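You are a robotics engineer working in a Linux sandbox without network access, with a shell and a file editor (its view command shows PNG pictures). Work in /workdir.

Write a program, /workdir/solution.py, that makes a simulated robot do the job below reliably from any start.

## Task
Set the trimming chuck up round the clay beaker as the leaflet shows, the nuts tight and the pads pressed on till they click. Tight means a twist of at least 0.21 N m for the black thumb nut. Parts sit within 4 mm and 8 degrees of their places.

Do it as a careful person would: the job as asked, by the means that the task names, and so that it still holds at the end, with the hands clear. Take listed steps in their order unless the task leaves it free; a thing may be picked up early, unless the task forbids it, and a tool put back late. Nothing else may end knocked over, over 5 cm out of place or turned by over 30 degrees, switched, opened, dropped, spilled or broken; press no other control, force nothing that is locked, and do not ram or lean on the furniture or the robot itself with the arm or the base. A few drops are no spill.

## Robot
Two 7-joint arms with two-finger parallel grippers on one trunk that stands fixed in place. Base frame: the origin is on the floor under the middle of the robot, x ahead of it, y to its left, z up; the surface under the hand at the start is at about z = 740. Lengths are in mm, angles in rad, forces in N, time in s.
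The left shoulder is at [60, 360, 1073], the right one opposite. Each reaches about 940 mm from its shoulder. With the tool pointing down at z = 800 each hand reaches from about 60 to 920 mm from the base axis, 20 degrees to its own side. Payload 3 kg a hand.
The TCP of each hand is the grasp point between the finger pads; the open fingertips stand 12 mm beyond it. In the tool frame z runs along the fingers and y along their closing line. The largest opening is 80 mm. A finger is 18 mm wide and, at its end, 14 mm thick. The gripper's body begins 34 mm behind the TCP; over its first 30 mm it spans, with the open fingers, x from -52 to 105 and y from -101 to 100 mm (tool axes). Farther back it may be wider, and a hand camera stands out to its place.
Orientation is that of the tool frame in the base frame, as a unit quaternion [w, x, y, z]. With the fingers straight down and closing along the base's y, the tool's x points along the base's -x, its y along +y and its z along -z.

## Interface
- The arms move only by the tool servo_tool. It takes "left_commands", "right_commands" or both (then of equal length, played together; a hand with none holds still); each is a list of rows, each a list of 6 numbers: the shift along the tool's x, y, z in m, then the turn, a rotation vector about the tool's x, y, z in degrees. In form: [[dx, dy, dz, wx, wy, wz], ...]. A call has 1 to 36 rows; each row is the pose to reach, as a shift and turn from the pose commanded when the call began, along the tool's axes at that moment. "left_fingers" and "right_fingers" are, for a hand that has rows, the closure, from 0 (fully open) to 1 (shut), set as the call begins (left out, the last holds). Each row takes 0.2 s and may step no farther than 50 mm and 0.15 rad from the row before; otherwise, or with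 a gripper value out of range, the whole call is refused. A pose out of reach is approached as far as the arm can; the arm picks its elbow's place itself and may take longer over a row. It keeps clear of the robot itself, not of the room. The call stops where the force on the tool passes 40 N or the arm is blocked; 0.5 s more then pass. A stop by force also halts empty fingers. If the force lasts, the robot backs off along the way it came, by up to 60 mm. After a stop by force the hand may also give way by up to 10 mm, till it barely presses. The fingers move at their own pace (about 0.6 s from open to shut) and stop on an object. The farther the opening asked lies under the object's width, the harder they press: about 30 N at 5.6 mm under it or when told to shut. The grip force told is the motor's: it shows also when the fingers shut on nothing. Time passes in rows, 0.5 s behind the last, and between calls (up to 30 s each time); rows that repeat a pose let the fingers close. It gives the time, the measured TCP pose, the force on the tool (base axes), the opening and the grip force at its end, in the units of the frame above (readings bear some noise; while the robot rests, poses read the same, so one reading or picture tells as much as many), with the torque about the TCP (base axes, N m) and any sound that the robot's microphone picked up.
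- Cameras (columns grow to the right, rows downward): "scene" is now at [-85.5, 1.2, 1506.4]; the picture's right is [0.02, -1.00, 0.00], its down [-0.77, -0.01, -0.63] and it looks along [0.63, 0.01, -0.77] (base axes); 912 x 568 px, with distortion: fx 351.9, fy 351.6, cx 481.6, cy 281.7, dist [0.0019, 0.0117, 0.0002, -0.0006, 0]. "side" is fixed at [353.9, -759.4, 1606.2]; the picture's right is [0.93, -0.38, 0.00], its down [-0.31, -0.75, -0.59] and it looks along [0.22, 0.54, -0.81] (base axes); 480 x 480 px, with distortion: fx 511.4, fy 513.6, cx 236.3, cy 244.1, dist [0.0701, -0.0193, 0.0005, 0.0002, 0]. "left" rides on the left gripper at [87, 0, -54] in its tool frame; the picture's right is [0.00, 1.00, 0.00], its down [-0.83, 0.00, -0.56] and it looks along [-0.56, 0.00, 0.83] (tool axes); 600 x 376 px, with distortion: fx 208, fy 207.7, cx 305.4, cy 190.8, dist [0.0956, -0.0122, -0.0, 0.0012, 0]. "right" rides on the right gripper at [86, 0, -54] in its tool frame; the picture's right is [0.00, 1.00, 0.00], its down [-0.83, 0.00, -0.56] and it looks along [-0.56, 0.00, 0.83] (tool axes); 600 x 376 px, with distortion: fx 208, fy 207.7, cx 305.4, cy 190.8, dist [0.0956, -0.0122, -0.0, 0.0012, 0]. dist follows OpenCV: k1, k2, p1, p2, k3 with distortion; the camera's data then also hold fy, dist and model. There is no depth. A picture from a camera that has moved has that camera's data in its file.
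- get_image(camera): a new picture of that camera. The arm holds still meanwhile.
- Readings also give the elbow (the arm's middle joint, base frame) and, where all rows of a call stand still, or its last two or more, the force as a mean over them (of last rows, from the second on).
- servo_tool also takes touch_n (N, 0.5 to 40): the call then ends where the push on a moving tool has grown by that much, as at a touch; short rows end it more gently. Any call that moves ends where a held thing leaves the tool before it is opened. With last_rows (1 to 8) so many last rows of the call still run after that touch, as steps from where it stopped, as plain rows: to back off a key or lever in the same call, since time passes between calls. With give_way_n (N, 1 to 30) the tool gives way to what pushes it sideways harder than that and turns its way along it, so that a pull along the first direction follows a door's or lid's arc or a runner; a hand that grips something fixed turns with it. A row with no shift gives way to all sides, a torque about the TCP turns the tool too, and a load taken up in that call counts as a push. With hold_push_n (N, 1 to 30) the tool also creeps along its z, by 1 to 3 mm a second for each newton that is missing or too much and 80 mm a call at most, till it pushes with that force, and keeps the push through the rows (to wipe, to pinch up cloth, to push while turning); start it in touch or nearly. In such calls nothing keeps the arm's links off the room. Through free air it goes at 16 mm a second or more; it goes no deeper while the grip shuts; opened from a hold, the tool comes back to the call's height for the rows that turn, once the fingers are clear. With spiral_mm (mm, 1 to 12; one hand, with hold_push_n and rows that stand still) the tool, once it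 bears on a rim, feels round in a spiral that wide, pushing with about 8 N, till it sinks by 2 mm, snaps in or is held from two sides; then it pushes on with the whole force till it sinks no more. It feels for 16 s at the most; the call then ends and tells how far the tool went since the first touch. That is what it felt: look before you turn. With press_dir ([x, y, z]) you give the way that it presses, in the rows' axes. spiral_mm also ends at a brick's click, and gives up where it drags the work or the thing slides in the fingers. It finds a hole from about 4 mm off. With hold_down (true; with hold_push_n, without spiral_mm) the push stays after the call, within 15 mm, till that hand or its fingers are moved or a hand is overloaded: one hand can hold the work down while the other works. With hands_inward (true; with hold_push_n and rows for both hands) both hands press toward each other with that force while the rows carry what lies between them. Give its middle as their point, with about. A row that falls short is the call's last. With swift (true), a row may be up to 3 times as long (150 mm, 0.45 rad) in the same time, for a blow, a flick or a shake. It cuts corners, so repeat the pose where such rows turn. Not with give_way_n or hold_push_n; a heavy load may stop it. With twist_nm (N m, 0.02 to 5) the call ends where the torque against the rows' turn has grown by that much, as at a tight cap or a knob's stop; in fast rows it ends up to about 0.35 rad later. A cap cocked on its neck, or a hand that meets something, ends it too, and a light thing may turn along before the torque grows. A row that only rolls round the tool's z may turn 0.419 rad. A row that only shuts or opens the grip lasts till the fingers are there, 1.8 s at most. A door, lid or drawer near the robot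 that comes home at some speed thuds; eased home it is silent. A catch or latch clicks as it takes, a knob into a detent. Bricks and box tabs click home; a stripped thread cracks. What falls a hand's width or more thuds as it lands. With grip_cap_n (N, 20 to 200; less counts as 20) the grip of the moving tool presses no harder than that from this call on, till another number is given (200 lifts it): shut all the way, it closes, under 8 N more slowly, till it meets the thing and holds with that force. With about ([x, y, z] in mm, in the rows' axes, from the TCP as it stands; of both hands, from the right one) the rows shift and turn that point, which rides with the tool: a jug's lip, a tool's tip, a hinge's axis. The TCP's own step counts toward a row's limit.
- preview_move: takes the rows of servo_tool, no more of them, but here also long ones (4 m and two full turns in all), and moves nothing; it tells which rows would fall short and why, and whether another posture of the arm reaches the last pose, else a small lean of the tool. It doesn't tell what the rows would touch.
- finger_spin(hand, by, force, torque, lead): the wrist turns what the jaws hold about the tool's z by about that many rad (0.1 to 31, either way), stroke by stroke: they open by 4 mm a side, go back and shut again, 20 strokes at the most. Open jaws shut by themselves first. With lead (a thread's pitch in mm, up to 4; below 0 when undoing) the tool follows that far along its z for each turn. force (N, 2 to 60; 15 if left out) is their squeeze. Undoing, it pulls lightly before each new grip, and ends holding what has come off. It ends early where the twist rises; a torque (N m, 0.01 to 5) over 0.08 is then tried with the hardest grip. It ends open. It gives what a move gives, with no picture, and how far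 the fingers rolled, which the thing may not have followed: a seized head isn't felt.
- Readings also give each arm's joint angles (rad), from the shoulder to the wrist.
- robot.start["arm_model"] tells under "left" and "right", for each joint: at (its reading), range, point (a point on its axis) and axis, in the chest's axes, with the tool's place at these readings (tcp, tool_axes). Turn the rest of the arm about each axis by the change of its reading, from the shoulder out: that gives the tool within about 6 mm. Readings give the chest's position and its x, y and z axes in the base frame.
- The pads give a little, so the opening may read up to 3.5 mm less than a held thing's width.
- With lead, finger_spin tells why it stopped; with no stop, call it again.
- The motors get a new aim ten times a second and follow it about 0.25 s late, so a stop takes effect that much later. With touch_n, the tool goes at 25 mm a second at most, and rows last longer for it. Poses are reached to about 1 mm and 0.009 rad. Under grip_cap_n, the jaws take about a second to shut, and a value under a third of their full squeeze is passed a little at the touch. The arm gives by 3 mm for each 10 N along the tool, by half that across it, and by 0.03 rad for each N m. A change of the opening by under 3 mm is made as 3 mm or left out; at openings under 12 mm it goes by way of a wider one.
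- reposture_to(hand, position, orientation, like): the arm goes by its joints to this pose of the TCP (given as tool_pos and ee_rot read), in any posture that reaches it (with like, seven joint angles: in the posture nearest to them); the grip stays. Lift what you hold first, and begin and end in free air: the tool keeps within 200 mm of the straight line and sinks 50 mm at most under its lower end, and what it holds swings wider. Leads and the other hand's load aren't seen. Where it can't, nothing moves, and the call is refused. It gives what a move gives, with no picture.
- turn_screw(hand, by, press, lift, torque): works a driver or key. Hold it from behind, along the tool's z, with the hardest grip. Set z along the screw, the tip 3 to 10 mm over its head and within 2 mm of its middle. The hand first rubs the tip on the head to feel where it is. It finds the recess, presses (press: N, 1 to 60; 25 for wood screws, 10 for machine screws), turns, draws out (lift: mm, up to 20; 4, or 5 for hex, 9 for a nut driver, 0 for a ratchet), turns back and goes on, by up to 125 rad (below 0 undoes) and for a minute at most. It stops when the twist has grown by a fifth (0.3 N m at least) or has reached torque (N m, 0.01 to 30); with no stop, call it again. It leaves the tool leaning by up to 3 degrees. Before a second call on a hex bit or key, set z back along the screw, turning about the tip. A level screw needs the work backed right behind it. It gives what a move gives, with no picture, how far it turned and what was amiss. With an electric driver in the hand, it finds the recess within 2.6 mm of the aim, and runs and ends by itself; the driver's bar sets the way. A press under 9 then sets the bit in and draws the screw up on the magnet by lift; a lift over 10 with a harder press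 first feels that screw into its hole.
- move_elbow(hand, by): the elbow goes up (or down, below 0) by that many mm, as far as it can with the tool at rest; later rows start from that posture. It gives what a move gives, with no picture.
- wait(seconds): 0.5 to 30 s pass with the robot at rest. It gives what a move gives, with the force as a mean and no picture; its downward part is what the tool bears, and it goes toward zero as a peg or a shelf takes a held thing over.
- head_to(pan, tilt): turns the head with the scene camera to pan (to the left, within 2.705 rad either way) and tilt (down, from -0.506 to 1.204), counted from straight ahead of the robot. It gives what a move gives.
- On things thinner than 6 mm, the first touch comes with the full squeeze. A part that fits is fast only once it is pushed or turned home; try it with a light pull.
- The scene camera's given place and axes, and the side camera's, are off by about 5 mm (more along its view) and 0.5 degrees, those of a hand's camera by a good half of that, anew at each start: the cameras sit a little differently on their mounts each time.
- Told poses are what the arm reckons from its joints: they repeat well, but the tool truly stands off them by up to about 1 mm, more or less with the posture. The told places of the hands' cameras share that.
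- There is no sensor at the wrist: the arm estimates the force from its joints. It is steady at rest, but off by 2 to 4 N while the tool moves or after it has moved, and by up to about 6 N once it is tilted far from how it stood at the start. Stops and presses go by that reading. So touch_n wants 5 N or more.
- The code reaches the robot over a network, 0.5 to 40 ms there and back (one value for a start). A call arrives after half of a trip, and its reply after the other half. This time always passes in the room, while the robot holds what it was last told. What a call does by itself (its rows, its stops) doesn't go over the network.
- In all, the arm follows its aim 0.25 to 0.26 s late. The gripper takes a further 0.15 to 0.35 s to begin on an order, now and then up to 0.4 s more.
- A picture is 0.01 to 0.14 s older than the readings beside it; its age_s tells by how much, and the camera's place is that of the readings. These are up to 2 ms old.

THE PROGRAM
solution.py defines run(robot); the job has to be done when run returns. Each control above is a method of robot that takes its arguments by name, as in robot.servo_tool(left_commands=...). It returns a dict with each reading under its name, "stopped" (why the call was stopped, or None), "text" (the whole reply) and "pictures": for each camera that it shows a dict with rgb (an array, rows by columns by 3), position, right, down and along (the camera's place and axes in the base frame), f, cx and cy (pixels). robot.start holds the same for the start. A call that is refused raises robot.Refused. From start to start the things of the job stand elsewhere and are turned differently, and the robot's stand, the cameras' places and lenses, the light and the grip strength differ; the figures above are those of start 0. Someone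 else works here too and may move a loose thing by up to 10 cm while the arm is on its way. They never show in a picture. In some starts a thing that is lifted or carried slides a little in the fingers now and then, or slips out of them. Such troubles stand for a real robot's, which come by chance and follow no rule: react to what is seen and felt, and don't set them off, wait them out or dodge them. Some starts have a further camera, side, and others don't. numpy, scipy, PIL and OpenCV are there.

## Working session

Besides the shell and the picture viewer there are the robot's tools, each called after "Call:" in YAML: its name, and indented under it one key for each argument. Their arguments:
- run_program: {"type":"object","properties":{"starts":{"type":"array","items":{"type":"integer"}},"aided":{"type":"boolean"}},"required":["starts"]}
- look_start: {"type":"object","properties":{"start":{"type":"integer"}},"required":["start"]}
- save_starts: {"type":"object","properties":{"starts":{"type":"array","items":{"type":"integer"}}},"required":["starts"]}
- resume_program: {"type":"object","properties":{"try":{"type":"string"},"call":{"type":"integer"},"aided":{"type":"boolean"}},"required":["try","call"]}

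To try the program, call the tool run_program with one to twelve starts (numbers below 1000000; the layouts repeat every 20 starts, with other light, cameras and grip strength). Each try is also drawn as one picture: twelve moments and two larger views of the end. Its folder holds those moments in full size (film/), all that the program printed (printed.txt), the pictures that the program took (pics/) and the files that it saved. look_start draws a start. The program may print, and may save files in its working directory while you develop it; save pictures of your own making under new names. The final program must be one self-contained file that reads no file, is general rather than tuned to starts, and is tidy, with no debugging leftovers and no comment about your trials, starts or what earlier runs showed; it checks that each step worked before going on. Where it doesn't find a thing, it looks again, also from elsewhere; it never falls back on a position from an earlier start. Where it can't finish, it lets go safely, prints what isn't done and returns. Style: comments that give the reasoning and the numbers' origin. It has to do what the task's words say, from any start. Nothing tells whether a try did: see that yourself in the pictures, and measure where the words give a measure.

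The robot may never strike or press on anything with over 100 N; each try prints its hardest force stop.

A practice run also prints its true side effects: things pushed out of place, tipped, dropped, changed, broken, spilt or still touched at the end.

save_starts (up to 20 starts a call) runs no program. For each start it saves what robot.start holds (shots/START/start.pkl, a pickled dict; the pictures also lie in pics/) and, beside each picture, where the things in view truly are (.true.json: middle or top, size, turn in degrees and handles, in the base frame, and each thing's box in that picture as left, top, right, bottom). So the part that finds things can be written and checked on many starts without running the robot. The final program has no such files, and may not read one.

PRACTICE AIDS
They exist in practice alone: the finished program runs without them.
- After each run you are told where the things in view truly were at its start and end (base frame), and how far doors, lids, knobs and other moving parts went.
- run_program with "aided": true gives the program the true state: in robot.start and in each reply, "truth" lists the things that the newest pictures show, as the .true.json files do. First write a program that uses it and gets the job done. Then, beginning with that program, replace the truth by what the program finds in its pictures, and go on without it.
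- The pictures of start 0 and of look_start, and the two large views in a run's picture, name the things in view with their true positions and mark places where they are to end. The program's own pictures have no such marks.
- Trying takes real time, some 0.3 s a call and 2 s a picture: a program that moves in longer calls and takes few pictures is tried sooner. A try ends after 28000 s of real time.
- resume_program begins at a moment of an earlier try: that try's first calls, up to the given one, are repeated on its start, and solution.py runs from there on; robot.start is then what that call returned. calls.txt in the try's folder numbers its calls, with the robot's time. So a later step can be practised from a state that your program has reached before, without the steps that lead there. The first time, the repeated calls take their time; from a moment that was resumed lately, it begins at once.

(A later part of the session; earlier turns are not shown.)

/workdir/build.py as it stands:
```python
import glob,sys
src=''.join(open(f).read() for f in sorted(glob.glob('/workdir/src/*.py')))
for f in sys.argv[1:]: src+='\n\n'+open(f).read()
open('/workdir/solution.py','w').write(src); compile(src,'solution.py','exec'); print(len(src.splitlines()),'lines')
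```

```bash
cd /workdir && cat src/60_planning.py; cat dbg.py slip.py; cat vw.py
```

```text
# ----------------------------------------------------------------------------
# Choosing grips. Everything on the bench stands on it, so a hand that is clear in some pose
# can also come straight down to that pose: only the end poses need checking.
# ----------------------------------------------------------------------------

# The arm takes the part with the tool at `pick` and the fingers opened so wide, and brings it to `frame`.
Plan = collections.namedtuple('Plan', 'cost arm part pick opening frame')
RELEASE = 8  # the fingers open this much wider than a part to let it go


def finger_tip_depth(pitch):
    """How far the pads' lowest corner (12 mm ahead of the TCP, 9 mm aside) lies under the TCP."""
    return 12 * np.cos(np.radians(pitch)) + 9 * abs(np.sin(np.radians(pitch)))


def reach_cost(arm, tool, obstacles):
    """What speaks against this tool pose for the arm and the hand's body; infinite if it can't be."""
    joints = arm.posture(tool)
    if joints is None:
        return np.inf
    _, points, axes = arm.chain(joints)
    # The wrist and the forearm lie within 60 mm of these points.
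    wrist = np.vstack([points[4] + np.outer((-50, 0, 50), axes[5]), steps(points[4], points[3], 80)])
    room = min(clearance(wrist, obstacles, 75) - 60, clearance(to_world(tool, HAND_SKIN), obstacles))
    slack = np.minimum(joints - arm.model['range'][:, 0], arm.model['range'][:, 1] - joints).min()
    straight = ramp(-joints[3], -1.2, -0.85) + ramp(-joints[5], -0.4, -0.18)
    cost = 2 * straight + abs(joints[2]) + abs(joints[4]) / 3 + 2 * ramp(-slack, -0.5, -0.15)
    across = ramp(-arm.sign * tool[1, 3], 0, 400)  # toward the other arm, which waits on its own side
    return np.inf if room < 4 else cost + 2 * across + 2 * ramp(-room, -12, -4)


def finger_room(tool, opening, obstacles):
    return clearance(to_world(tool, finger_skin(round(opening))), obstacles)


def on_edge(part):
    """Whether it is a jaw on its narrow side. That is gripped by its faces and stood on end, and can then be laid flat."""
    return part.kind is JAW and abs(part.frame[2, 1]) > 0.7


def width_of(part):
    return np.ptp(JAW.band) if on_edge(part) else part.kind.width


def grips(bench, part, pitches, rolls=(0,)):
    """Ways to hold the part, in groups that differ only in the side from which the hand comes."""
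    kind, frame = part.kind, part.frame
    if on_edge(part):
        frame = frame @ pose(kind.shape.middle, turn(X, -90 * np.sign(frame[2, 1]))) @ pose((kind.width / 2 - kind.band[1]) * Z)
    if kind is JAW:
        centres, sides = [(x, 0, kind.grips[0]) for x in (0, 15, -15, 28, -28)], (0, 180)
    else:
        # The sides include those from which a lying part can be held, or one that stands close by the rack.
        tilt = angle(part.axis, Z)
        frame = pose(frame[:3, 3], swing(Z, part.axis) @ turn(Z, heading(part.axis if tilt > 5 else bench.board[:3, 0])))
        centres, sides = [(0, 0, height) for height in kind.grips], range(0, 360, 15)
    choices = [((pitch / 17) ** 2 + 0.6 * rank + abs(roll) / 3, centre, pitch, roll)
               for rank, centre in enumerate(centres) for pitch in pitches for roll in rolls]
    for cost, centre, pitch, roll in sorted(choices):
        group = []
        for side in sides:
            tool = frame @ pose(centre + (finger_tip_depth(pitch) - 12) * Z, attitude(side, pitch) @ turn(X, roll))
            lean = angle(tool[:3, 2], -Z)
            if lean > 62 or abs(tool[2, 1]) > 0.45:
                continue
            tips = to_world(tool, finger_skin(round(width_of(part) + 10)))
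            tool[2, 3] += max(0, 1.2 - np.min(tips[:, 2] - bench.ground(tips)))
            line = to_local(tool, to_world(frame, np.linspace(*[(*centre[:2], end) for end in kind.band], 50)))
            held = np.mean((np.abs(line[:, 0]) < 9) & (line[:, 2] > -7) & (line[:, 2] < 12)) * np.ptp(kind.band)
            if held > min(4.5, 0.55 * np.ptp(kind.band)):
                group.append((lean / 40 + 2 * (1 - min(held / min(10, np.ptp(kind.band)), 1)), tool))
        yield cost, group


def best_picks(bench, arm, part, group, least_room=1.0):
    """The two cheapest tool poses of the group that the arm can take, as (cost, tool, opening)."""
    obstacles, near = bench.obstacles(), bench.things(part) + bench.bystanders + bench.floors[1:]
    if part.kind is WASHER:
        near = [body for body in near if body.shape is not PEG or np.linalg.norm(body.middle - part.middle) > 20]
    picks = []
    for cost, tool in group:
        rooms = [(finger_room(tool, width_of(part) + spare, near), spare) for spare in (12, 6)]
        # The pads may land up to a millimetre off, on a neighbour as on the part itself.
        room, spare = max(rooms, key=lambda pair: min(pair[0], pair[1] / 2))
        if room > least_room:
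            cost += 2 * ramp(-min(room, spare / 2), -5, -1) + reach_cost(arm, tool, obstacles)
            cost += 2 * sum(np.linalg.norm(strain_of(tool, failed, np.zeros(3))) < 25 for failed in bench.failed_picks)
            picks.append((cost, tool, width_of(part) + spare))
    return sorted([pick for pick in picks if pick[0] < np.inf], key=lambda pick: pick[0])[:2]


def placing_cost(bench, arm, part, pick, frame, fall):
    """What speaks against bringing the part to this pose. It may be let go up to `fall` above it."""
    tool, obstacles = frame @ inverse(part.frame) @ pick, bench.obstacles(part)
    for height in np.arange(1, fall + 1.1, 2):
        room = finger_room(shifted(tool, height * Z), part.kind.width + RELEASE, obstacles)
        if room > 1:
            twist = abs(arm.bearing(tool)[0] - arm.bearing(pick)[0])
            return height / 3 + ramp(-room, -4, -1) + twist / 200 + reach_cost(arm, tool, obstacles)
    return np.inf


def turned_frames(frame, step):
    return [frame @ pose(rotation=turn(Z, yaw)) for yaw in range(0, 360, step)]


def plan_fitting(bench, arms, part, frame):
    """The best plan that takes the part straight to its place, or None."""
    kind, best = part.kind, None
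    steepest, fall = {POST: 50, PAD: 45, NUT: 40}.get(kind, 30), 0 if kind in (PAD, NUT) else 6
    frames = [frame] if kind is JAW else turned_frames(frame, 15)
    for base, group in grips(bench, part, range(-steepest, steepest + 1, 5)):
        if best and base + 1.5 > best.cost:
            break
        for arm in arms:
            for cost, pick, opening in best_picks(bench, arm, part, group):
                for end in frames if not best or base + cost < best.cost else ():
                    total = base + cost + placing_cost(bench, arm, part, pick, end, fall)
                    if total < (best.cost if best else np.inf):
                        best = Plan(total, arm, part, pick, opening, end)
    return best


def plan_either_way(bench, arms, part, frame):
    """The same, where either end of a lying part may become its top."""
    plan = plan_fitting(bench, arms, part, frame)
    if plan is None and part.kind.reversible and angle(part.axis, Z) > 55:
        part.frame = reversed_pose(part, X).frame
        plan = plan_fitting(bench, arms, part, frame)
    return plan


def free_spots(bench, part, shunned):
    """Level places with room round them, away from the shunned things; roomy ones in easy reach first."""
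    spots = [to_world(bench.board, (x, y, 0)) for x in range(-145, 110, 40) for y in range(-320, 321, 40)]
    if part.kind in (WASHER, NUT, PAD, SPINNER):
        spots += [to_world(bench.plate.frame @ station, (-95, 0, SEAT)) for station in STATIONS]
    others, ranked = [body for body in bench.things(part) if body is not bench.plate], []
    for spot in spots:
        room = clearance(spot[None] + 8 * Z, others, 90)
        if spot[2] < PLATE_TOP:
            room = min(room, np.linalg.norm((spot - bench.plate.middle)[:2]) - 120)
        if room > max(part.shape.radius + 14, 32) and clearance(spot[None], shunned, 130) >= 130:
            ranked.append((np.hypot(spot[0] - 520, spot[1] / 2) + np.linalg.norm(spot - part.middle) / 4 - 2 * room, spot))
    return [spot for _, spot in sorted(ranked, key=lambda pair: pair[0])]


def plans_to_lay_down(bench, arm, part, pick, opening, attitudes, spots):
    """Plans that put the part, held so, on one of the spots in one of these attitudes, turned as suits the arm."""
    for spot in spots[:6] + [spot for spot in spots[6:] if spot[2] > PLATE_TOP]:
        frames = [bench.rested(part.kind, spot, turn(Z, yaw) @ rotation).frame
                  for rotation in attitudes for yaw in range(0, 360, 30)]
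        costs = [placing_cost(bench, arm, part, pick, frame, 0) for frame in frames]
        yield from (Plan(costs[i], arm, part, pick, opening, frames[i]) for i in np.argsort(costs)[:4] if costs[i] < 5)


def plans_to_shift(bench, arms, part, attitudes, rolls=(0,), shunned=(), least_room=1.0):
    """Plans that take the part up and put it on a free spot in one of these attitudes."""
    spots = free_spots(bench, part, shunned)
    picks = [(base + cost, arm, pick, opening) for base, group in grips(bench, part, range(-140, 141, 10), rolls)
             for arm in arms for cost, pick, opening in best_picks(bench, arm, part, group, least_room)]

    def ease(pick):
        """The turn of the part is best shared evenly between the leans at both ends."""
        leans = [angle((rotation @ part.frame[:3, :3].T @ pick[2][:3, :3])[:, 2], -Z) for rotation in attitudes]
        return (angle(pick[2][:3, 2], -Z) ** 2 + min(leans) ** 2) / 17 ** 2 + pick[0] / 2

    for _, arm, pick, opening in sorted(picks, key=ease)[:8]:
        yield from plans_to_lay_down(bench, arm, part, pick, opening, attitudes, spots)


def plans_to_prepare(bench, arms, parts, frame):
    """Plans for parts that can't go straight to their place: they get a better pose, or more room."""
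    upright, lying = [np.eye(3)], [turn(Y, 90)]

    def leads_on(plan, onward):
        before, plan.part.frame = plan.part.frame, plan.frame
        found = onward(plan.part)
        plan.part.frame = before
        return found

    def fits(part):
        return plan_either_way(bench, arms, part, frame) is not None

    def fits_or_stands(part):
        return fits(part) or any(plans_to_shift(bench, arms, part, upright))

    for part in parts:
        plans = itertools.islice(plans_to_shift(bench, arms, part, lying if part.kind is POST else upright), 8)
        yield from (plan for plan in plans if leads_on(plan, fits))
    for part in parts:
        neighbours = sorted((body for body in bench.loose if body is not part and body.kind not in (POST, WASHER)),
                            key=lambda body: np.linalg.norm(body.middle - part.middle) - body.shape.radius)
        for other in neighbours:
            if np.linalg.norm(other.middle - part.middle) < 70 + 1.5 * other.shape.radius:
                yield from plans_to_shift(bench, arms, other, upright, shunned=[part])
    for part in parts:
        if angle(part.axis, Z) > 50:
            plans = itertools.islice(plans_to_shift(bench, arms, part, lying), 12)
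            yield from (plan for plan in plans if leads_on(plan, fits_or_stands))
    # Last, a grip that sits askew or brushes a neighbour will do to bring a part into the open as it is.
    for (rolls, least_room), part in itertools.product((((-15, 15), 1.0), ((0,), -1.5)), parts):
        yield from plans_to_shift(bench, arms, part, [part.frame[:3, :3]], rolls, least_room=least_room)


def nut_grip(foot, yaw, pitch):
    """The pads, 19 mm long, cover the nut's rim both where its thread begins and where it ends."""
    return pose(foot + (NUT.grips[0] + 3 + finger_tip_depth(pitch) - 12) * Z, attitude(yaw, pitch))


def plan_strokes(bench, arms, nut, foot):
    """An arm, a pitch, and the yaws from and to which it can turn the nut about its stud; or None."""
    obstacles, best = bench.obstacles(nut), (-np.inf, None)
    for pitch, arm in itertools.product(sorted(range(-30, 31, 5), key=abs), arms):
        if best[0] > 140 - 2 * abs(pitch) and pitch:
            break
        yaws = arm.easy_yaw(foot) + np.arange(160, -161, -10)  # clockwise is toward lower yaws
        costs = np.array([reach_cost(arm, nut_grip(foot, yaw, pitch), obstacles) for yaw in yaws])
        for first, last in itertools.combinations(range(len(yaws)), 2):
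            worth = 10 * (last - first) - 2 * abs(pitch) - 15 * costs[first:last + 1].max() - abs(first + last - 32) / 9
            if 4 <= last - first <= 16 and worth > best[0]:
                best = worth, (arm, pitch, yaws[first], yaws[last])
    return best[1]


def plan_push(bench, arms, point):
    """An arm, and the tool pose in which its shut fingertips stand on the point."""
    choices = []
    for arm, yaw, pitch in itertools.product(arms, range(0, 360, 30), (0, 10, -10)):
        tool = pose(point, attitude(yaw, pitch)) @ pose(-12 * Z)
        way = np.linalg.norm(arm.tool[:3, 3] - point) / 200 + abs(arm.bearing(tool)[0] - arm.bearing(arm.tool)[0]) / 200
        choices.append((reach_cost(arm, tool, bench.obstacles()) + abs(pitch) / 3 + way, arm, tool))
    return min(choices, key=lambda choice: choice[0])[1:]


def plan_looks(bench, arms, part):
    """Two arms and tool poses from which the part is seen closely, plainly and from different sides."""
    others, obstacles = bench.things(part), bench.obstacles()
    points = part.skin[::7]
    choices = []
    for arm, yaw, ahead in itertools.product(arms, range(0, 360, 30), (0, 50, 100, -40)):
        for height in (40, 65, 90, 120):
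            tool = pose(part.middle + (height + part.shape.radius) * Z, attitude(yaw)) @ pose(ahead * X)
            eye = to_world(tool, arm.mount[:3, 3])
            cost = np.linalg.norm(eye - part.middle) / 40 + angle(part.middle - eye, tool[:3, :3] @ arm.mount[:3, 2]) / 15
            choices.append((cost + abs(arm.bearing(tool)[0] - arm.easy_yaw(tool[:3, 3])) / 100, arm, tool, eye))

    @functools.cache
    def hindrance(index):
        _, arm, tool, eye = choices[index]
        if clearance(to_world(tool, arm.skin(FULL_OPENING)), obstacles) < 15:
            return np.inf
        return reach_cost(arm, tool, obstacles) + 8 * hidden(eye, points, others).mean()

    def cheapest(extra):
        best = np.inf, None
        for cost, index in sorted((choice[0] + extra(choice), index) for index, choice in enumerate(choices)):
            if cost < best[0]:
                best = min(best, (cost + hindrance(index), index), key=lambda pair: pair[0])
        if best[1] is None:
            raise Mishap(f'the {part.kind.name} is out of reach')
        return choices[best[1]]

    first = cheapest(lambda choice: 0)
    side = (first[3] - part.middle) * (1, 1, 0)
    second = cheapest(lambda choice: abs(angle((choice[3] - part.middle) * (1, 1, 0), side) - 90) / 12
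                      + 3 * (choice[1] is not first[1]))
    return first[1:3], second[1:3]


# ---- development logging (not part of the final program)
import sys as _sys, time as _time, pickle as _pickle
np.set_printoptions(precision=1,suppress=True,linewidth=200)
_LOG=open('log.txt','w'); _N=[0,0]; _ST={'depth':0,'truth':None}
def log(*a): print(f'{_N[0]:4d}'+' '*_ST['depth'],*a,file=_LOG,flush=True)
def _nm(x):
    if isinstance(x,Plan): return f'{x.arm.side} {x.part.kind.name} at {x.part.middle} cost {x.cost:.1f} lean {angle(x.pick[:3,2],-Z):.0f} b {angle((inverse(x.part.frame)@x.pick)[:3,2],-Z):.0f} open {x.opening} to {x.frame[:3,3]}'
    if isinstance(x,Body): return f'{x.kind.name if x.kind else "-"}{x.middle} t{angle(x.axis,Z):.0f}'
    if isinstance(x,Arm): return x.side
    if isinstance(x,Place): return f'{x.kind.name}@{x.frame[:3,3]}'
    if isinstance(x,(float,np.floating)): return f'{x:.2f}'
    if isinstance(x,(View,np.ndarray)): return ''
    return str(x)[:60]
def _wrap(cls,name):
    f=getattr(cls,name)
    def g(self,*a,**k):
        log('>',name,*map(_nm,a)); _ST['depth']+=1; t=_time.process_time()
        try:
            r=f(self,*a,**k)
            if r is not None: log('=',_nm(r),*([_nm(a[0])] if name=='inspect' else []),*_AG[:4]); _AG.clear()
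            return r
        except Exception as e: log('!!',repr(e),*_AG[:6]); _AG.clear(); raise
        finally: _ST['depth']-=1
    setattr(cls,name,g)
for _n in ('take_stock','inspect','calibrate'): _wrap(Lookout,_n)
for _n in ('move_toward','take','put','confirm','tighten','click_home','lay_down'): _wrap(Job,_n)
def _tight(self,nut,place,f=Job.tighten):
    _ST['st']=[]
    try: return f(self,nut,place)
    finally: log('strokes',''.join(_ST['st']),'nut z',nut.frame[2,3].round(1))
Job.tighten=_tight
def _look(self,arm,*more,f=Job.look_at_chuck):
    b=[x.frame.copy() for x in (self.bench.plate,*more) if x.shape]; v=f(self,arm,*more); B=self.bench
    o=B.things()+([arm.held()] if arm.load else [])
    log('chuck',*[f'{x.kind.name if x.kind else "plate"} {strain_of(x.frame,f0,x.shape.middle)} a{agreement(x,[v],[y for y in o if y is not x]):.2f}' for x,f0 in zip(dict.fromkeys(x for x in (B.plate,*more) if x.shape),b)])
    return v
Job.look_at_chuck=_look
def _hold(self,arm,view,f=Job.measure_hold):
    b=arm.load.frame; f(self,arm,view); h=arm.held(); t=''
    if h.kind is PAD: h.shape=Shape(Squashed(*PAD.shape.solids, arm.load.frame[1, :3], min(arm.opening / PAD.width, 1)))
    if _ST['truth']:
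        c=min(_ST['truth'],key=lambda t:np.linalg.norm(h.middle-t.get('centre',(0,0,0)))); t=f"truth {h.middle-c['centre']} tilt {angle(h.axis,Z):.1f}/{c.get('tilt')}" if np.linalg.norm(h.middle-c['centre'])<15 else ''
    log('hold',strain_of(arm.load.frame,b,h.shape.middle),f'a{agreement(h,[view]):.2f}',t)
Job.measure_hold=_hold
def _score(self,body,views,f=Search.score):
    r=f(self,body,views)
    if _sys._getframe(1).f_code.co_name=='take': log('last look',f'{r:.2f}',_nm(body))
    return r
Search.score=_score
_AG=[]
def _agree(*a,f=agreement,**k):
    r=f(*a,**k); n=[_sys._getframe(i).f_code.co_name for i in (1,2)]
    if n[0]=='confirm' or n[0]=='<listcomp>' and n[1]=='confirm' or 'tighten' in n and n[0]=='<lambda>' or n[0]=='calibrate': _AG.append(f'{r:.2f}@{a[0].frame[2,3]:.0f}')
    return r
agreement=_agree
class _Robot:
    def __init__(s,r): s.r=r; s.start=r.start; s.Refused=r.Refused
    def __getattr__(s,name):
        def g(**k):
            _N[0]+=1
            r=getattr(s.r,name)(**k)
            if 'truth' in r: _ST['truth']=r['truth']
            if name=='get_image':
                _N[1]+=1; h=k['camera']; p=r['pictures'][h]
                if h!='scene' and _ST.get('job'):
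                    J=_ST['job']; a=J.arms[h=='right']; B=J.bench
                    if _N[1]%80==0: _ST['pk']=open(f'views{_N[1]}.pkl','wb')
                    _pickle.dump(dict(by=[b.frame for b in B.bystanders if b.shape is LEAFLET],pic={x:y for x,y in p.items() if x!='rgb'},jpg=cv2.imencode('.png',np.asarray(p['rgb']))[1],side=h,mount=a.mount,told=a.told_mount,white=a.white,opening=a.opening,truth=r.get('truth'),
                        load=a.load and (a.load.kind.name,a.load.frame),plate=B.plate.frame,board=B.board,loose=[(b.kind.name,b.frame) for b in B.loose],fitted=[(b.kind.name,b.frame) for b in B.fitted],n=_N[0]),_ST['pk']); _ST['pk'].flush()
                log('. pic',_N[1],h); return r
            h='left' if 'left_commands' in k or k.get('hand')=='left' else 'right'
            ex=[l[:150] for l in r['text'].split('\n') if l.startswith(('heard','stopped')) or 'spiral' in l or 'short' in l or 'touch' in l]
            o={x:(round(y,2) if isinstance(y,float) else y) for x,y in k.items() if not x.endswith('commands') and x!='press_dir'}
            if 'twist_nm' in k: _ST.setdefault('st',[]).append('S' if r['stopped'] else '-')
            if name!='head_to': log('.',name[:5],h[0],len(k.get(h+'_commands',[])),f"t{r['t']:.0f}",np.array(r[h+'_tool_pos']),'F',np.array(r[h+'_force']),f"Tz{r[h+'_torque'][2]:.2f} w{r[h+'_opening']} y{heading(qp(r[h+'_ee_rot'])[:,1])-90:.2f}",o or '',ex or '')
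            return r
        return g
def qp(q): return Rotation.from_quat([*q[1:],q[0]]).as_matrix()
def _init(self,robot,f=Lookout.__init__): f(self,robot); _ST['job']=self; _ST['pk']=open('views.pkl','wb')
Lookout.__init__=_init
def run(robot,f=run):
    t=_time.process_time()
    f(_Robot(robot)); print('calls',_N,'cpu',round(_time.process_time()-t))

# ---- development only: lets parts go at random points of their way, to practise the recovery
_P=0.3
def _put(self,arm,place,spin=np.eye(4),f=Job.put):
    rng=_ST.setdefault('rng',np.random.default_rng(int(abs(self.robot.start['left_tool_pos'][0])*10)+int(self.robot.start['pictures']['left']['rgb'].sum())))
    _ST['slip']=None
    if rng.random()<_P and not _ST.get('just'):
        _ST['slip']=dict(at=(place.frame@spin@inverse(arm.load.frame))[:2,3],d=rng.choice([3,rng.uniform(10,100),rng.uniform(10,100),rng.uniform(100,400)]),late=rng.random()<.5)
    _ST['just']=bool(_ST['slip'])
    try: return f(self,arm,place,spin)
    finally: _ST['slip']=None
Job.put=_put
def _play(self,poses,opening=None,f=Arm.play,**o):
    s=_ST.get('slip')
    if self.load and s:
        idx=[i for i,p in enumerate(poses) if np.linalg.norm(p[:2,3]-s['at'])<s['d']]
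        if idx and s['d']==3 and s['late']: s['late']=False
        elif idx:
            k=len(poses)-1 if s['d']==3 or idx[0]==0 else max(idx[0]-2,0)
            if k: f(self,poses[:k])
            kind=self.load.kind; self.load=None; log('INJECT',kind.name,f"d{s['d']:.0f}",self.tool[:3,3])
            f(self,poses[k:k+4],kind.width+8); self.robot.wait(seconds=1.0); f(self,[self.tool],0); raise Slipped('injected '+kind.name)
    return f(self,poses,opening,**o)
Arm.play=_play
from dev import *
KINDS={k.name:k for k in (MAT,CONE,JAW,WASHER,NUT,POST,PAD,BEAKER,SPINNER)}
def loadv(run):
    out={}
    for name in sorted(glob.glob(f'runs/{run}/views*.pkl')):
        f=open(name,'rb')
        while True:
            try: e=pickle.load(f)
            except Exception: break
            out[e['n']]=e
    out=dict(sorted(out.items()))
    return out
def view_of(e):
    p=dict(e['pic'],rgb=cv2.imdecode(e['jpg'],1)); return View(p,told_camera(p)@inverse(e['told']),e['mount'],e['opening'],e['white'])
def bench_of(e):
    B=Bench(Body(PLATE,e['board'])); B.plate.frame=e['plate']; B.bystanders=[Body(LEAFLET,f) for f in e.get('by',())]
    B.loose=[Body(KINDS[n].shape,f,KINDS[n]) for n,f in e['loose']]; B.fitted=[Body(KINDS[n].shape,f,KINDS[n]) for n,f in e['fitted']]; return B
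def held_of(e,v): return Body(KINDS[e['load'][0]].shape,v.tool@e['load'][1],KINDS[e['load'][0]])
def near(B,p): return min(B.loose+B.fitted,key=lambda b:np.linalg.norm(b.middle-p))
def tile(ims,out,cols=4,h=260):
    ims=[cv2.resize(i,(int(i.shape[1]*h/i.shape[0]),h)) for i in ims]; rows=[np.hstack(ims[i:i+cols]) for i in range(0,len(ims),cols)]; w=max(r.shape[1] for r in rows)
    cv2.imwrite(out,np.vstack([np.pad(r,((0,0),(0,w-r.shape[1]),(0,0))) for r in rows]))
def crop(v,b,img=None,pad=25):
    uv=v.project(to_world(b.frame,b.shape.edges()[:,:3])); lo=np.maximum(uv.min(0)-pad,0).astype(int); hi=np.minimum(uv.max(0)+pad,v.size).astype(int)
    im=v.rgb[...,::-1] if img is None else np.repeat((255*img).astype(np.uint8)[...,None],3,2)
    return im[lo[1]:hi[1],lo[0]:hi[0]][::-1,::-1].copy()
```

```bash
cd /workdir && ./py build.py dbg.py; ls runs | tail -12; grep -n "INJECT\|!!\|> lay_down\|> click_home\|snap" runs/026_start109/log.txt | cut -c1-200 | head -60
```

```text
2049 lines
025_start103
025_start108
026_start101
026_start102
026_start104
026_start105
026_start106
026_start109
026_start110
026_start111
026_start115
026_start116
283: 236 > lay_down right beaker at [340.6 299.8 795.9] cost 1.9 lean 0 b 0 open 69.5 to [370.3 304.8 752. ]
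362: 291   INJECT cone d73 [528.7 181.  881.6]
380: 304   !! Mishap('the cone is not plainly in its place')
381: 304  !! Mishap('the cone is not plainly in its place')
504: 395   INJECT jaw d32 [472.6 198.9 885.9]
522: 408   !! Mishap('the jaw is not plainly in its place')
523: 408  !! Mishap('the jaw is not plainly in its place')
609: 473   !! Mishap('the jaw is not where it was')
610: 473  !! Mishap('the jaw is not where it was')
778: 587   INJECT thumb nut d209 [583.5  -2.6 882.9]
797: 601   !! Mishap('the thumb nut is not plainly in its place')
798: 601  !! Mishap('the thumb nut is not plainly in its place')
976: 754   INJECT thumb nut d86 [413.  -70.5 882.7]
980: 757   !! Slipped('injected thumb nut')
981: 757  !! Slipped('injected thumb nut')
1356:1090   INJECT post d69 [ 595.6 -127.1  926. ]
1376:1105   !! Mishap('the post is not plainly in its place')
1377:1105  !! Mishap('the post is not plainly in its place')
1508:1202   INJECT post d3 [494.2 -11.1 884.7]
1555:1232 > click_home pad[559.2  22.8 849.4] t0
1568:1244  !! Mishap('the pad has not clicked')
1570:1244 > click_home pad[559.2  22.8 849.4] t0
1581:1254  !! Mishap('the pad has not clicked')
1583:1254 > click_home pad[559.2  22.8 849.4] t0
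1594:1264  !! Mishap('the pad has not clicked')
1596:1264 > click_home pad[559.2  22.8 849.4] t0
1607:1274  !! Mishap('the pad has not clicked')
1609:1274 > click_home pad[559.2  22.8 849.4] t0
1620:1284  !! Mishap('the pad has not clicked')
1622:1284 > click_home pad[559.2  22.8 849.4] t0
1633:1294  !! Mishap('the pad has not clicked')
1635:1294 > click_home pad[559.2  22.8 849.4] t0
1646:1304  !! Mishap('the pad has not clicked')
1648:1304 > click_home pad[559.2  22.8 849.4] t0
1659:1314  !! Mishap('the pad has not clicked')
1661:1314 > click_home pad[559.2  22.8 849.4] t0
1672:1324  !! Mishap('the pad has not clicked')
1674:1324 > click_home pad[559.2  22.8 849.4] t0
1685:1334  !! Mishap('the pad has not clicked')
1687:1334 > click_home pad[559.2  22.8 849.4] t0
1698:1344  !! Mishap('the pad has not clicked')
1700:1344 > click_home pad[559.2  22.8 849.4] t0
1711:1354  !! Mishap('the pad has not clicked')
1713:1354 > click_home pad[559.2  22.8 849.4] t0
1724:1364  !! Mishap('the pad has not clicked')
1726:1364 > click_home pad[559.2  22.8 849.4] t0
1737:1374  !! Mishap('the pad has not clicked')
1739:1374 > click_home pad[559.2  22.8 849.4] t0
1750:1384  !! Mishap('the pad has not clicked')
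1752:1384 > click_home pad[559.2  22.8 849.4] t0
1763:1394  !! Mishap('the pad has not clicked')
1765:1394 > click_home pad[559.2  22.8 849.4] t0
1776:1404  !! Mishap('the pad has not clicked')
1778:1404 > click_home pad[559.2  22.8 849.4] t0
1789:1414  !! Mishap('the pad has not clicked')
1791:1414 > click_home pad[559.2  22.8 849.4] t0
1802:1424  !! Mishap('the pad has not clicked')
1804:1424 > click_home pad[559.2  22.8 849.4] t0
1815:1434  !! Mishap('the pad has not clicked')
```

```bash
cd /workdir && grep -n "INJECT\|!!\|> lay_down\|> click_home\|snap" runs/026_start104/log.txt | cut -c1-200 | head -50; cat src/30_vision.py
```

```text
335: 264   INJECT jaw d96 [650.4 116.1 886.9]
339: 267   !! Slipped('injected jaw')
340: 267  !! Slipped('injected jaw')
426: 333   INJECT jaw d380 [465.8 311.1 887.8]
430: 336   !! Slipped('injected jaw')
431: 336  !! Slipped('injected jaw')
515: 401  > lay_down left jaw at [675.6 110.3 766.3] cost 0.9 lean 10 b 90 open 24 to [545.4 182.9 792.5]
563: 436  > lay_down left jaw at [549.4 177.4 793.2] cost 2.6 lean 51 b 140 open 40 to [469.8 175.2 752. ]
617: 478   INJECT jaw d262 [471.4 176.5 864.8]
621: 481   !! Slipped('injected jaw')
622: 481  !! Slipped('injected jaw')
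1346:1074   INJECT post d75 [ 649.5 -128.   925.5]
1367:1090   !! Mishap('the post is not plainly in its place')
1368:1090  !! Mishap('the post is not plainly in its place')
1569:1253 > click_home pad[658.3 -24.3 850.6] t1
1575:1259  . servo r 15 t2099 [659.2 -22.8 874.4] F [-1.3 -0.1 12.8] Tz0.15 w0.0 y-180.12 {'hold_push_n': 14} ['heard: snap']
1614:1284 > click_home pad[595.1 -60.8 850.3] t1
1620:1290  . servo r 15 t2139 [595.7 -60.4 874.7] F [-2.2 -0.5 13.4] Tz0.20 w0.0 y-180.23 {'hold_push_n': 14} ['heard: snap']
1660:1316 > click_home pad[594.8  13.6 849.5] t0
1673:1328  !! Mishap('the pad has not clicked')
1675:1328 > click_home pad[594.8  13.6 849.5] t0
1686:1338  !! Mishap('the pad has not clicked')
1688:1338 > click_home pad[594.8  13.6 849.5] t0
1699:1348  !! Mishap('the pad has not clicked')
1701:1348 > click_home pad[594.8  13.6 849.5] t0
1712:1358  !! Mishap('the pad has not clicked')
1714:1358 > click_home pad[594.8  13.6 849.5] t0
1725:1368  !! Mishap('the pad has not clicked')
1727:1368 > click_home pad[594.8  13.6 849.5] t0
1738:1378  !! Mishap('the pad has not clicked')
1740:1378 > click_home pad[594.8  13.6 849.5] t0
1751:1388  !! Mishap('the pad has not clicked')
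1753:1388 > click_home pad[594.8  13.6 849.5] t0
1764:1398  !! Mishap('the pad has not clicked')
1766:1398 > click_home pad[594.8  13.6 849.5] t0
1777:1408  !! Mishap('the pad has not clicked')
1779:1408 > click_home pad[594.8  13.6 849.5] t0
1790:1418  !! Mishap('the pad has not clicked')
1792:1418 > click_home pad[594.8  13.6 849.5] t0
1803:1428  !! Mishap('the pad has not clicked')
1805:1428 > click_home pad[594.8  13.6 849.5] t0
1816:1438  !! Mishap('the pad has not clicked')
1818:1438 > click_home pad[594.8  13.6 849.5] t0
1829:1448  !! Mishap('the pad has not clicked')
1831:1448 > click_home pad[594.8  13.6 849.5] t0
1842:1458  !! Mishap('the pad has not clicked')
1844:1458 > click_home pad[594.8  13.6 849.5] t0
1855:1468  !! Mishap('the pad has not clicked')
1857:1468 > click_home pad[594.8  13.6 849.5] t0
1868:1478  !! Mishap('the pad has not clicked')


# ----------------------------------------------------------------------------
# Fitting shapes to pictures
# ----------------------------------------------------------------------------

# Edges are sought in brightness and two colour differences. The latter count more,
# because shadows and wood grain hardly show in them.
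EDGE_CHANNELS = np.array([[0.3, 0.5, 0.2], [0.9, -0.9, 0.0], [-0.4, -0.4, 0.8]], np.float32)


def told_camera(picture):
    axes = np.column_stack([picture['right'], picture['down'], picture['along']])
    return pose(picture['position'], Rotation.from_matrix(axes).as_matrix())


def sample(image, uv):
    """The image at sub-pixel places, for any array of places."""
    flat = uv.reshape(-1, 2).astype(np.float32)
    padded = np.resize(flat, (-(-len(flat) // 1024), 1024, 2))
    values = cv2.remap(image, padded, None, cv2.INTER_LINEAR, borderMode=cv2.BORDER_REPLICATE)
    return values.reshape((-1,) + image.shape[2:])[:len(flat)].reshape(uv.shape[:-1] + image.shape[2:])


def hidden(eye, points, bodies, margin=-0.3):
    """Which points, seen from the eye, lie behind one of the bodies, or come within the margin of doing so."""
    result = np.zeros(len(points), bool)
    length = np.linalg.norm(eye - points, axis=1)
    way = (eye - points) / length[:, None]
    for body in bodies:
        along = np.sum((body.middle - points) * way, 1)
        miss = np.linalg.norm(points + along[:, None] * way - body.middle, axis=1)
        reach = body.shape.radius + max(margin, 0)
        ask = np.flatnonzero((miss < reach) & (along > -reach) & ~result)
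        if len(ask):
            first = np.maximum(along[ask] - reach, 1.0 + 2 * max(margin, 0))
            last = np.maximum(np.minimum(along[ask] + reach, length[ask]), first)
            t = np.linspace(first, last, min(int(reach) + 8, 90), axis=1)
            path = points[ask, None] + t[..., None] * way[ask, None]
            result[ask] = body.distance(path, within=max(margin, 0) + 0.1).min(1) < margin
    return result


class View:
    """A picture with its camera; for a hand's camera also the tool's pose and the fingers, which hide things."""

    def __init__(self, picture, tool=None, mount=None, opening=0.0, white=np.ones(3)):
        self.frame = told_camera(picture) if tool is None else tool @ mount
        self.tool, self.opening, self.white, self.tints = tool, opening, white, {}
        self.screens = [] if tool is None else [Body(fingers(round(opening)), tool)]
        self.focal = np.array([picture['f'], picture.get('fy', picture['f'])])
        self.centre = np.array([picture['cx'], picture['cy']])
        self.lens = np.array(picture.get('dist', np.zeros(5)), float)
        self.rgb = np.asarray(picture['rgb'])
        self.size = np.array(self.rgb.shape[1::-1])
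        self.channels = cv2.GaussianBlur(self.rgb.astype(np.float32) @ EDGE_CHANNELS.T, (0, 0), 0.6)

    @property
    def eye(self):
        return self.frame[:3, 3]

    def project(self, points):
        p = to_local(self.frame, points)
        x, y = (p[..., i] / np.maximum(p[..., 2], 1e-3) for i in (0, 1))
        k1, k2, p1, p2, k3 = self.lens
        r2 = np.minimum(x * x + y * y, 4.0)  # the lens's polynomial folds back far outside the picture
        gain = 1 + r2 * (k1 + r2 * (k2 + r2 * k3))
        x, y = np.clip(x, -4, 4), np.clip(y, -4, 4)
        bent = [x * gain + 2 * p1 * x * y + p2 * (r2 + 2 * x * x), y * gain + 2 * p2 * x * y + p1 * (r2 + 2 * y * y)]
        return np.stack(bent, -1) * self.focal + self.centre

    def on_level(self, height):
        """For each pixel, the point of this level that lies behind it."""
        flat = (np.mgrid[:self.size[0], :self.size[1]].T - self.centre) / self.focal
        flat = cv2.undistortPoints(flat.reshape(-1, 1, 2), np.eye(3), self.lens).reshape(flat.shape)
        rays = flat @ self.frame[:3, :2].T + self.frame[:3, 2]
        return self.eye + rays * (height - self.eye[2]) / np.minimum(rays[..., 2:], -1e-3)

    def likeness(self, colour):
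        """A picture of how well each pixel fits the colour."""
        key = colour, tuple(self.white)
        if key not in self.tints:
            logs = np.log(cv2.GaussianBlur(self.rgb.astype(np.float32), (0, 0), 0.8) / self.white + 6)
            red, yellow = logs[..., 0] - logs[..., 1], logs[..., 1] - logs[..., 2]
            wood = (np.abs(red - 0.17) < 0.08) & (np.abs(yellow - 0.22) < 0.13)
            light = logs[..., 1] - np.median(logs[..., 1][wood] if wood.mean() > 0.02 else logs[..., 1])
            self.tints[key] = COLOURS[colour](red, yellow, light).astype(np.float32)
        return self.tints[key]

    def cover(self, bodies, grown=0):
        """A picture that is 1 where these bodies would be seen."""
        mask = np.zeros(self.size[::-1], np.uint8)
        for body in bodies:
            for points in body.shape.hulls:
                points = to_world(body.frame, points)
                points = points[to_local(self.frame, points)[:, 2] > 5]
                if len(points) > 2:
                    cv2.fillConvexPoly(mask, cv2.convexHull(np.round(8 * self.project(points)).astype(np.int32)), 1, shift=3)
        return cv2.dilate(mask, np.ones((2 * grown + 1,) * 2)) if grown else mask

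    def contains(self, uv, margin=3):
        return ((uv > margin) & (uv < self.size - 1 - margin)).all(-1)

    def facing_edges(self, body, coarse):
        """Indices of the edge samples that the body shows to this camera."""
        edges = body.shape.edges(coarse)
        toward = to_local(body.frame, self.eye) - edges[:, :3]
        first, second = (np.sum(toward * edges[:, i:i + 3], 1) > 0 for i in (6, 9))
        index = np.flatnonzero(np.where(edges[:, 12] == CREASE, first | second, first ^ second))
        return index[~hidden(self.eye, to_world(body.frame, edges[index, :3]), [body])]

    def visible_edges(self, body, others=(), coarse=False):
        """Those of them that are in the picture and that nothing hides."""
        index = self.facing_edges(body, coarse)
        points = to_world(body.frame, body.shape.edges(coarse)[index, :3])
        keep = self.contains(self.project(points))
        keep[keep] = ~hidden(self.eye, points[keep], [*others, *self.screens], margin=0.7)
        return index[keep]

    def edge_clarity(self, body, shifts, mask):
        """How clear a step lies under each of the body's edge samples, for each shift of it; NaN where none can be seen."""
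        edges = body.shape.edges(True)[self.facing_edges(body, True)]
        points, ahead = to_world(body.frame, edges[:, :3]), to_world(body.frame, edges[:, :3] + edges[:, 3:6])
        normal = unit(self.project(ahead) - self.project(points))[:, ::-1] * (1, -1)
        uv = self.project(points + shifts[:, None])
        first, second = (sample(self.channels, uv + side * normal) for side in (1.2, -1.2))
        step = np.linalg.norm(first - second, axis=-1) / ((first[..., 0] + second[..., 0]) / 2 + 25)
        return np.where(self.contains(uv) & (sample(mask, uv) == 0), step ** 2 / (step ** 2 + 0.1 ** 2), np.nan)

    def edge_marks(self, frame, edges, reach):
        """Looks across each edge sample for the picture's edge, about `reach` pixels either way.

        Gives the sample's place, the pixels that it crosses per mm of motion (a vector),
        the pixels to go, and how clear that edge is, from 0 to 1.
        """
        points = to_world(frame, edges[:, :3])
        uv = self.project(points)
        slopes = np.stack([self.project(points + 0.1 * axis) - uv for axis in (X, Y, Z)], -1) / 0.1
        tangent = unit(np.einsum('nij,nj->ni', slopes, edges[:, 3:6] @ frame[:3, :3].T))
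        normal = tangent[:, ::-1] * (1, -1)
        count = int(np.ceil(4 * reach)) + 3
        offsets = np.arange(-count, count + 1) * 0.5
        line = uv[:, None] + offsets[:, None] * normal[:, None]
        profile = sum(sample(self.channels, line + side * tangent[:, None]) for side in (-1, 0, 1)) / 3
        # A step counts relative to the brightness round it, so shaded edges weigh as lit ones do.
        step = np.linalg.norm(profile[:, 2:] - profile[:, :-2], axis=2) / (profile[..., 0].mean(1)[:, None] + 25)
        peak = (step[:, 1:-1] >= step[:, 2:]) & (step[:, 1:-1] > step[:, :-2])
        merit = peak * np.sqrt(step[:, 1:-1]) * np.exp(-0.5 * (offsets[2:-2] / reach) ** 2)
        best, rows = merit.argmax(1), np.arange(len(points))
        before, top, after = (step[rows, best + i] for i in range(3))
        offset = offsets[best + 2] + 0.25 * np.clip((after - before) / np.maximum(2 * top - before - after, 1e-6), -1, 1)
        clarity = peak[rows, best] * top ** 2 / (top ** 2 + 0.05 ** 2)
        return points, np.einsum('ni,nij->nj', normal, slopes), offset, clarity


def motion_rows(points, gain, origin):
    """Pixels crossed per mm of shift along, and per degree of turn about, the base axes at the origin."""
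    return np.column_stack([gain, np.radians(np.cross(points - origin, gain))])


def moved(frame, motion, origin):
    rotation = turn(motion[3:])
    return pose(origin + motion[:3] + rotation @ (frame[:3, 3] - origin), rotation @ frame[:3, :3])


def robust_solve(rows, offsets, clarity, reach, stiffness, strain):
    """Least squares in which stray edges fade out and springs hold the motion near -strain."""
    motion = np.zeros(rows.shape[1])
    for scale in (1.0, 0.7, 0.5, 0.4):
        # Neighbouring samples err together, so each counts as a measure of only 1.2 pixels' worth.
        weights = clarity / (1 + ((offsets - rows @ motion) / (scale * reach)) ** 2) ** 2 / 1.2 ** 2
        weighted = rows.T * weights
        motion = np.linalg.solve(weighted @ rows + stiffness, weighted @ offsets - stiffness @ strain)
    return motion, weighted @ rows + stiffness


def springs(shift, rotation, axes=np.eye(3)):
    """Stiffness of a belief that is good to so many mm along, and degrees about, these axes."""
    result = np.zeros((6, 6))
    for block, spread in ((slice(0, 3), shift), (slice(3, 6), rotation)):
        result[block, block] = axes / np.broadcast_to(spread, 3) ** 2 @ axes.T
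    return result


def strain_of(frame, rest, middle):
    """How far a body has shifted and turned from its pose of rest, at its middle."""
    return np.r_[to_world(frame, middle) - to_world(rest, middle), turn_vector(frame[:3, :3] @ rest[:3, :3].T)]


def fit(body, views, stiffness, others=(), reaches=(3, 2, 1.3, 1), coarse=False, rest=None):
    """The body, moved till its edges lie on those of the pictures. Springs tie it to where it was."""
    rest = body.frame if rest is None else rest
    body, edges = Body(body.shape, body.frame, body.kind), body.shape.edges(coarse)
    for reach in reaches:
        marks = [view.edge_marks(body.frame, edges[index], reach)
                 for view in views if len(index := view.visible_edges(body, others, coarse))]
        if not marks:
            break
        points, gain, offsets, clarity = (np.concatenate(column) for column in zip(*marks))
        motion, _ = robust_solve(motion_rows(points, gain, body.middle), offsets, clarity, reach, stiffness,
                                 strain_of(body.frame, rest, body.shape.middle))
        body.frame = moved(body.frame, motion, body.middle)
    return body


def agreement(body, views, others=(), coarse=False, slack=0.7):
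    """The share of the body's visible edges that the pictures bear out, to about `slack` pixels."""
    edges = body.shape.edges(coarse)
    marks = [view.edge_marks(body.frame, edges[index], 2 * slack)[2:]
             for view in views if len(index := view.visible_edges(body, others, coarse))]
    if not marks:
        return 0.0
    offsets, clarity = (np.concatenate(column) for column in zip(*marks))
    return np.sum(clarity * np.exp(-0.5 * (offsets / slack) ** 2)) / (len(offsets) + 5)


def calibrate(views, mount, plate):
    """The true mount of a hand camera and the plate's pose, from views of the plate and the fingers.

    The fingers tie the camera to the tool; the plate, seen from several sides, fixes its turn.
    """
    told, first = mount, pose((*plate.frame[:2, 3], PLATE_TOP), turn(Z, heading(plate.frame[:3, 0])))
    stiffness = linalg.block_diag(springs(3, 0.25), springs((8, 8, 0.07), (0.03, 0.03, 3)))
    plate, edges = Body(PLATE, first), PLATE.edges()

    def camera_rows(view, points, gain):
        rows = -motion_rows(points, gain, view.eye)
        return (rows.reshape(-1, 3) @ view.tool[:3, :3]).reshape(-1, 6)

    def finger_match(shift):
        total = 0
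        for view in views:
            view.frame = view.tool @ mount
            _, _, offsets, clarity = view.edge_marks(view.tool @ pose(-shift), finger_edges(view.opening), 1.5)
            total += np.sum(clarity * np.exp(-0.5 * (offsets / 1.2) ** 2))
        return total

    for stage, reach in enumerate((9, 7, 5, 4, 3, 2, 2, 1.5, 1.2, 1, 1)):
        if stage == 5:
            # The fingers' lines lie close together, so first try shifts across the line of sight.
            trials = [mount[:3, :3] @ (a, b, 0) for a in np.arange(-4, 4.1) for b in np.arange(-6, 6.1)]
            mount = shifted(mount, max(trials, key=finger_match))
        rows, offsets, clarity = [], [], []
        for view in views:
            view.frame = view.tool @ mount
            points, gain, offset, clear = view.edge_marks(plate.frame, edges[view.visible_edges(plate)], reach)
            rows.append(np.hstack([camera_rows(view, points, gain), motion_rows(points, gain, plate.frame[:3, 3])]))
            offsets.append(offset)
            clarity.append(clear)
            if stage >= 5:
                points, gain, offset, clear = view.edge_marks(view.tool, finger_edges(view.opening), reach)
                rows.append(np.hstack([camera_rows(view, points, gain), np.zeros((len(points), 6))]))
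                offsets.append(offset)
                clarity.append(3 * clear)
        strain = np.r_[strain_of(mount, told, np.zeros(3)), strain_of(plate.frame, first, np.zeros(3))]
        motion, _ = robust_solve(np.vstack(rows), np.concatenate(offsets), np.concatenate(clarity), reach, stiffness, strain)
        mount = moved(mount, motion[:6], mount[:3, 3])
        plate.frame = moved(plate.frame, motion[6:], plate.frame[:3, 3])
    for view in views:
        view.frame = view.tool @ mount
    return mount, plate
```

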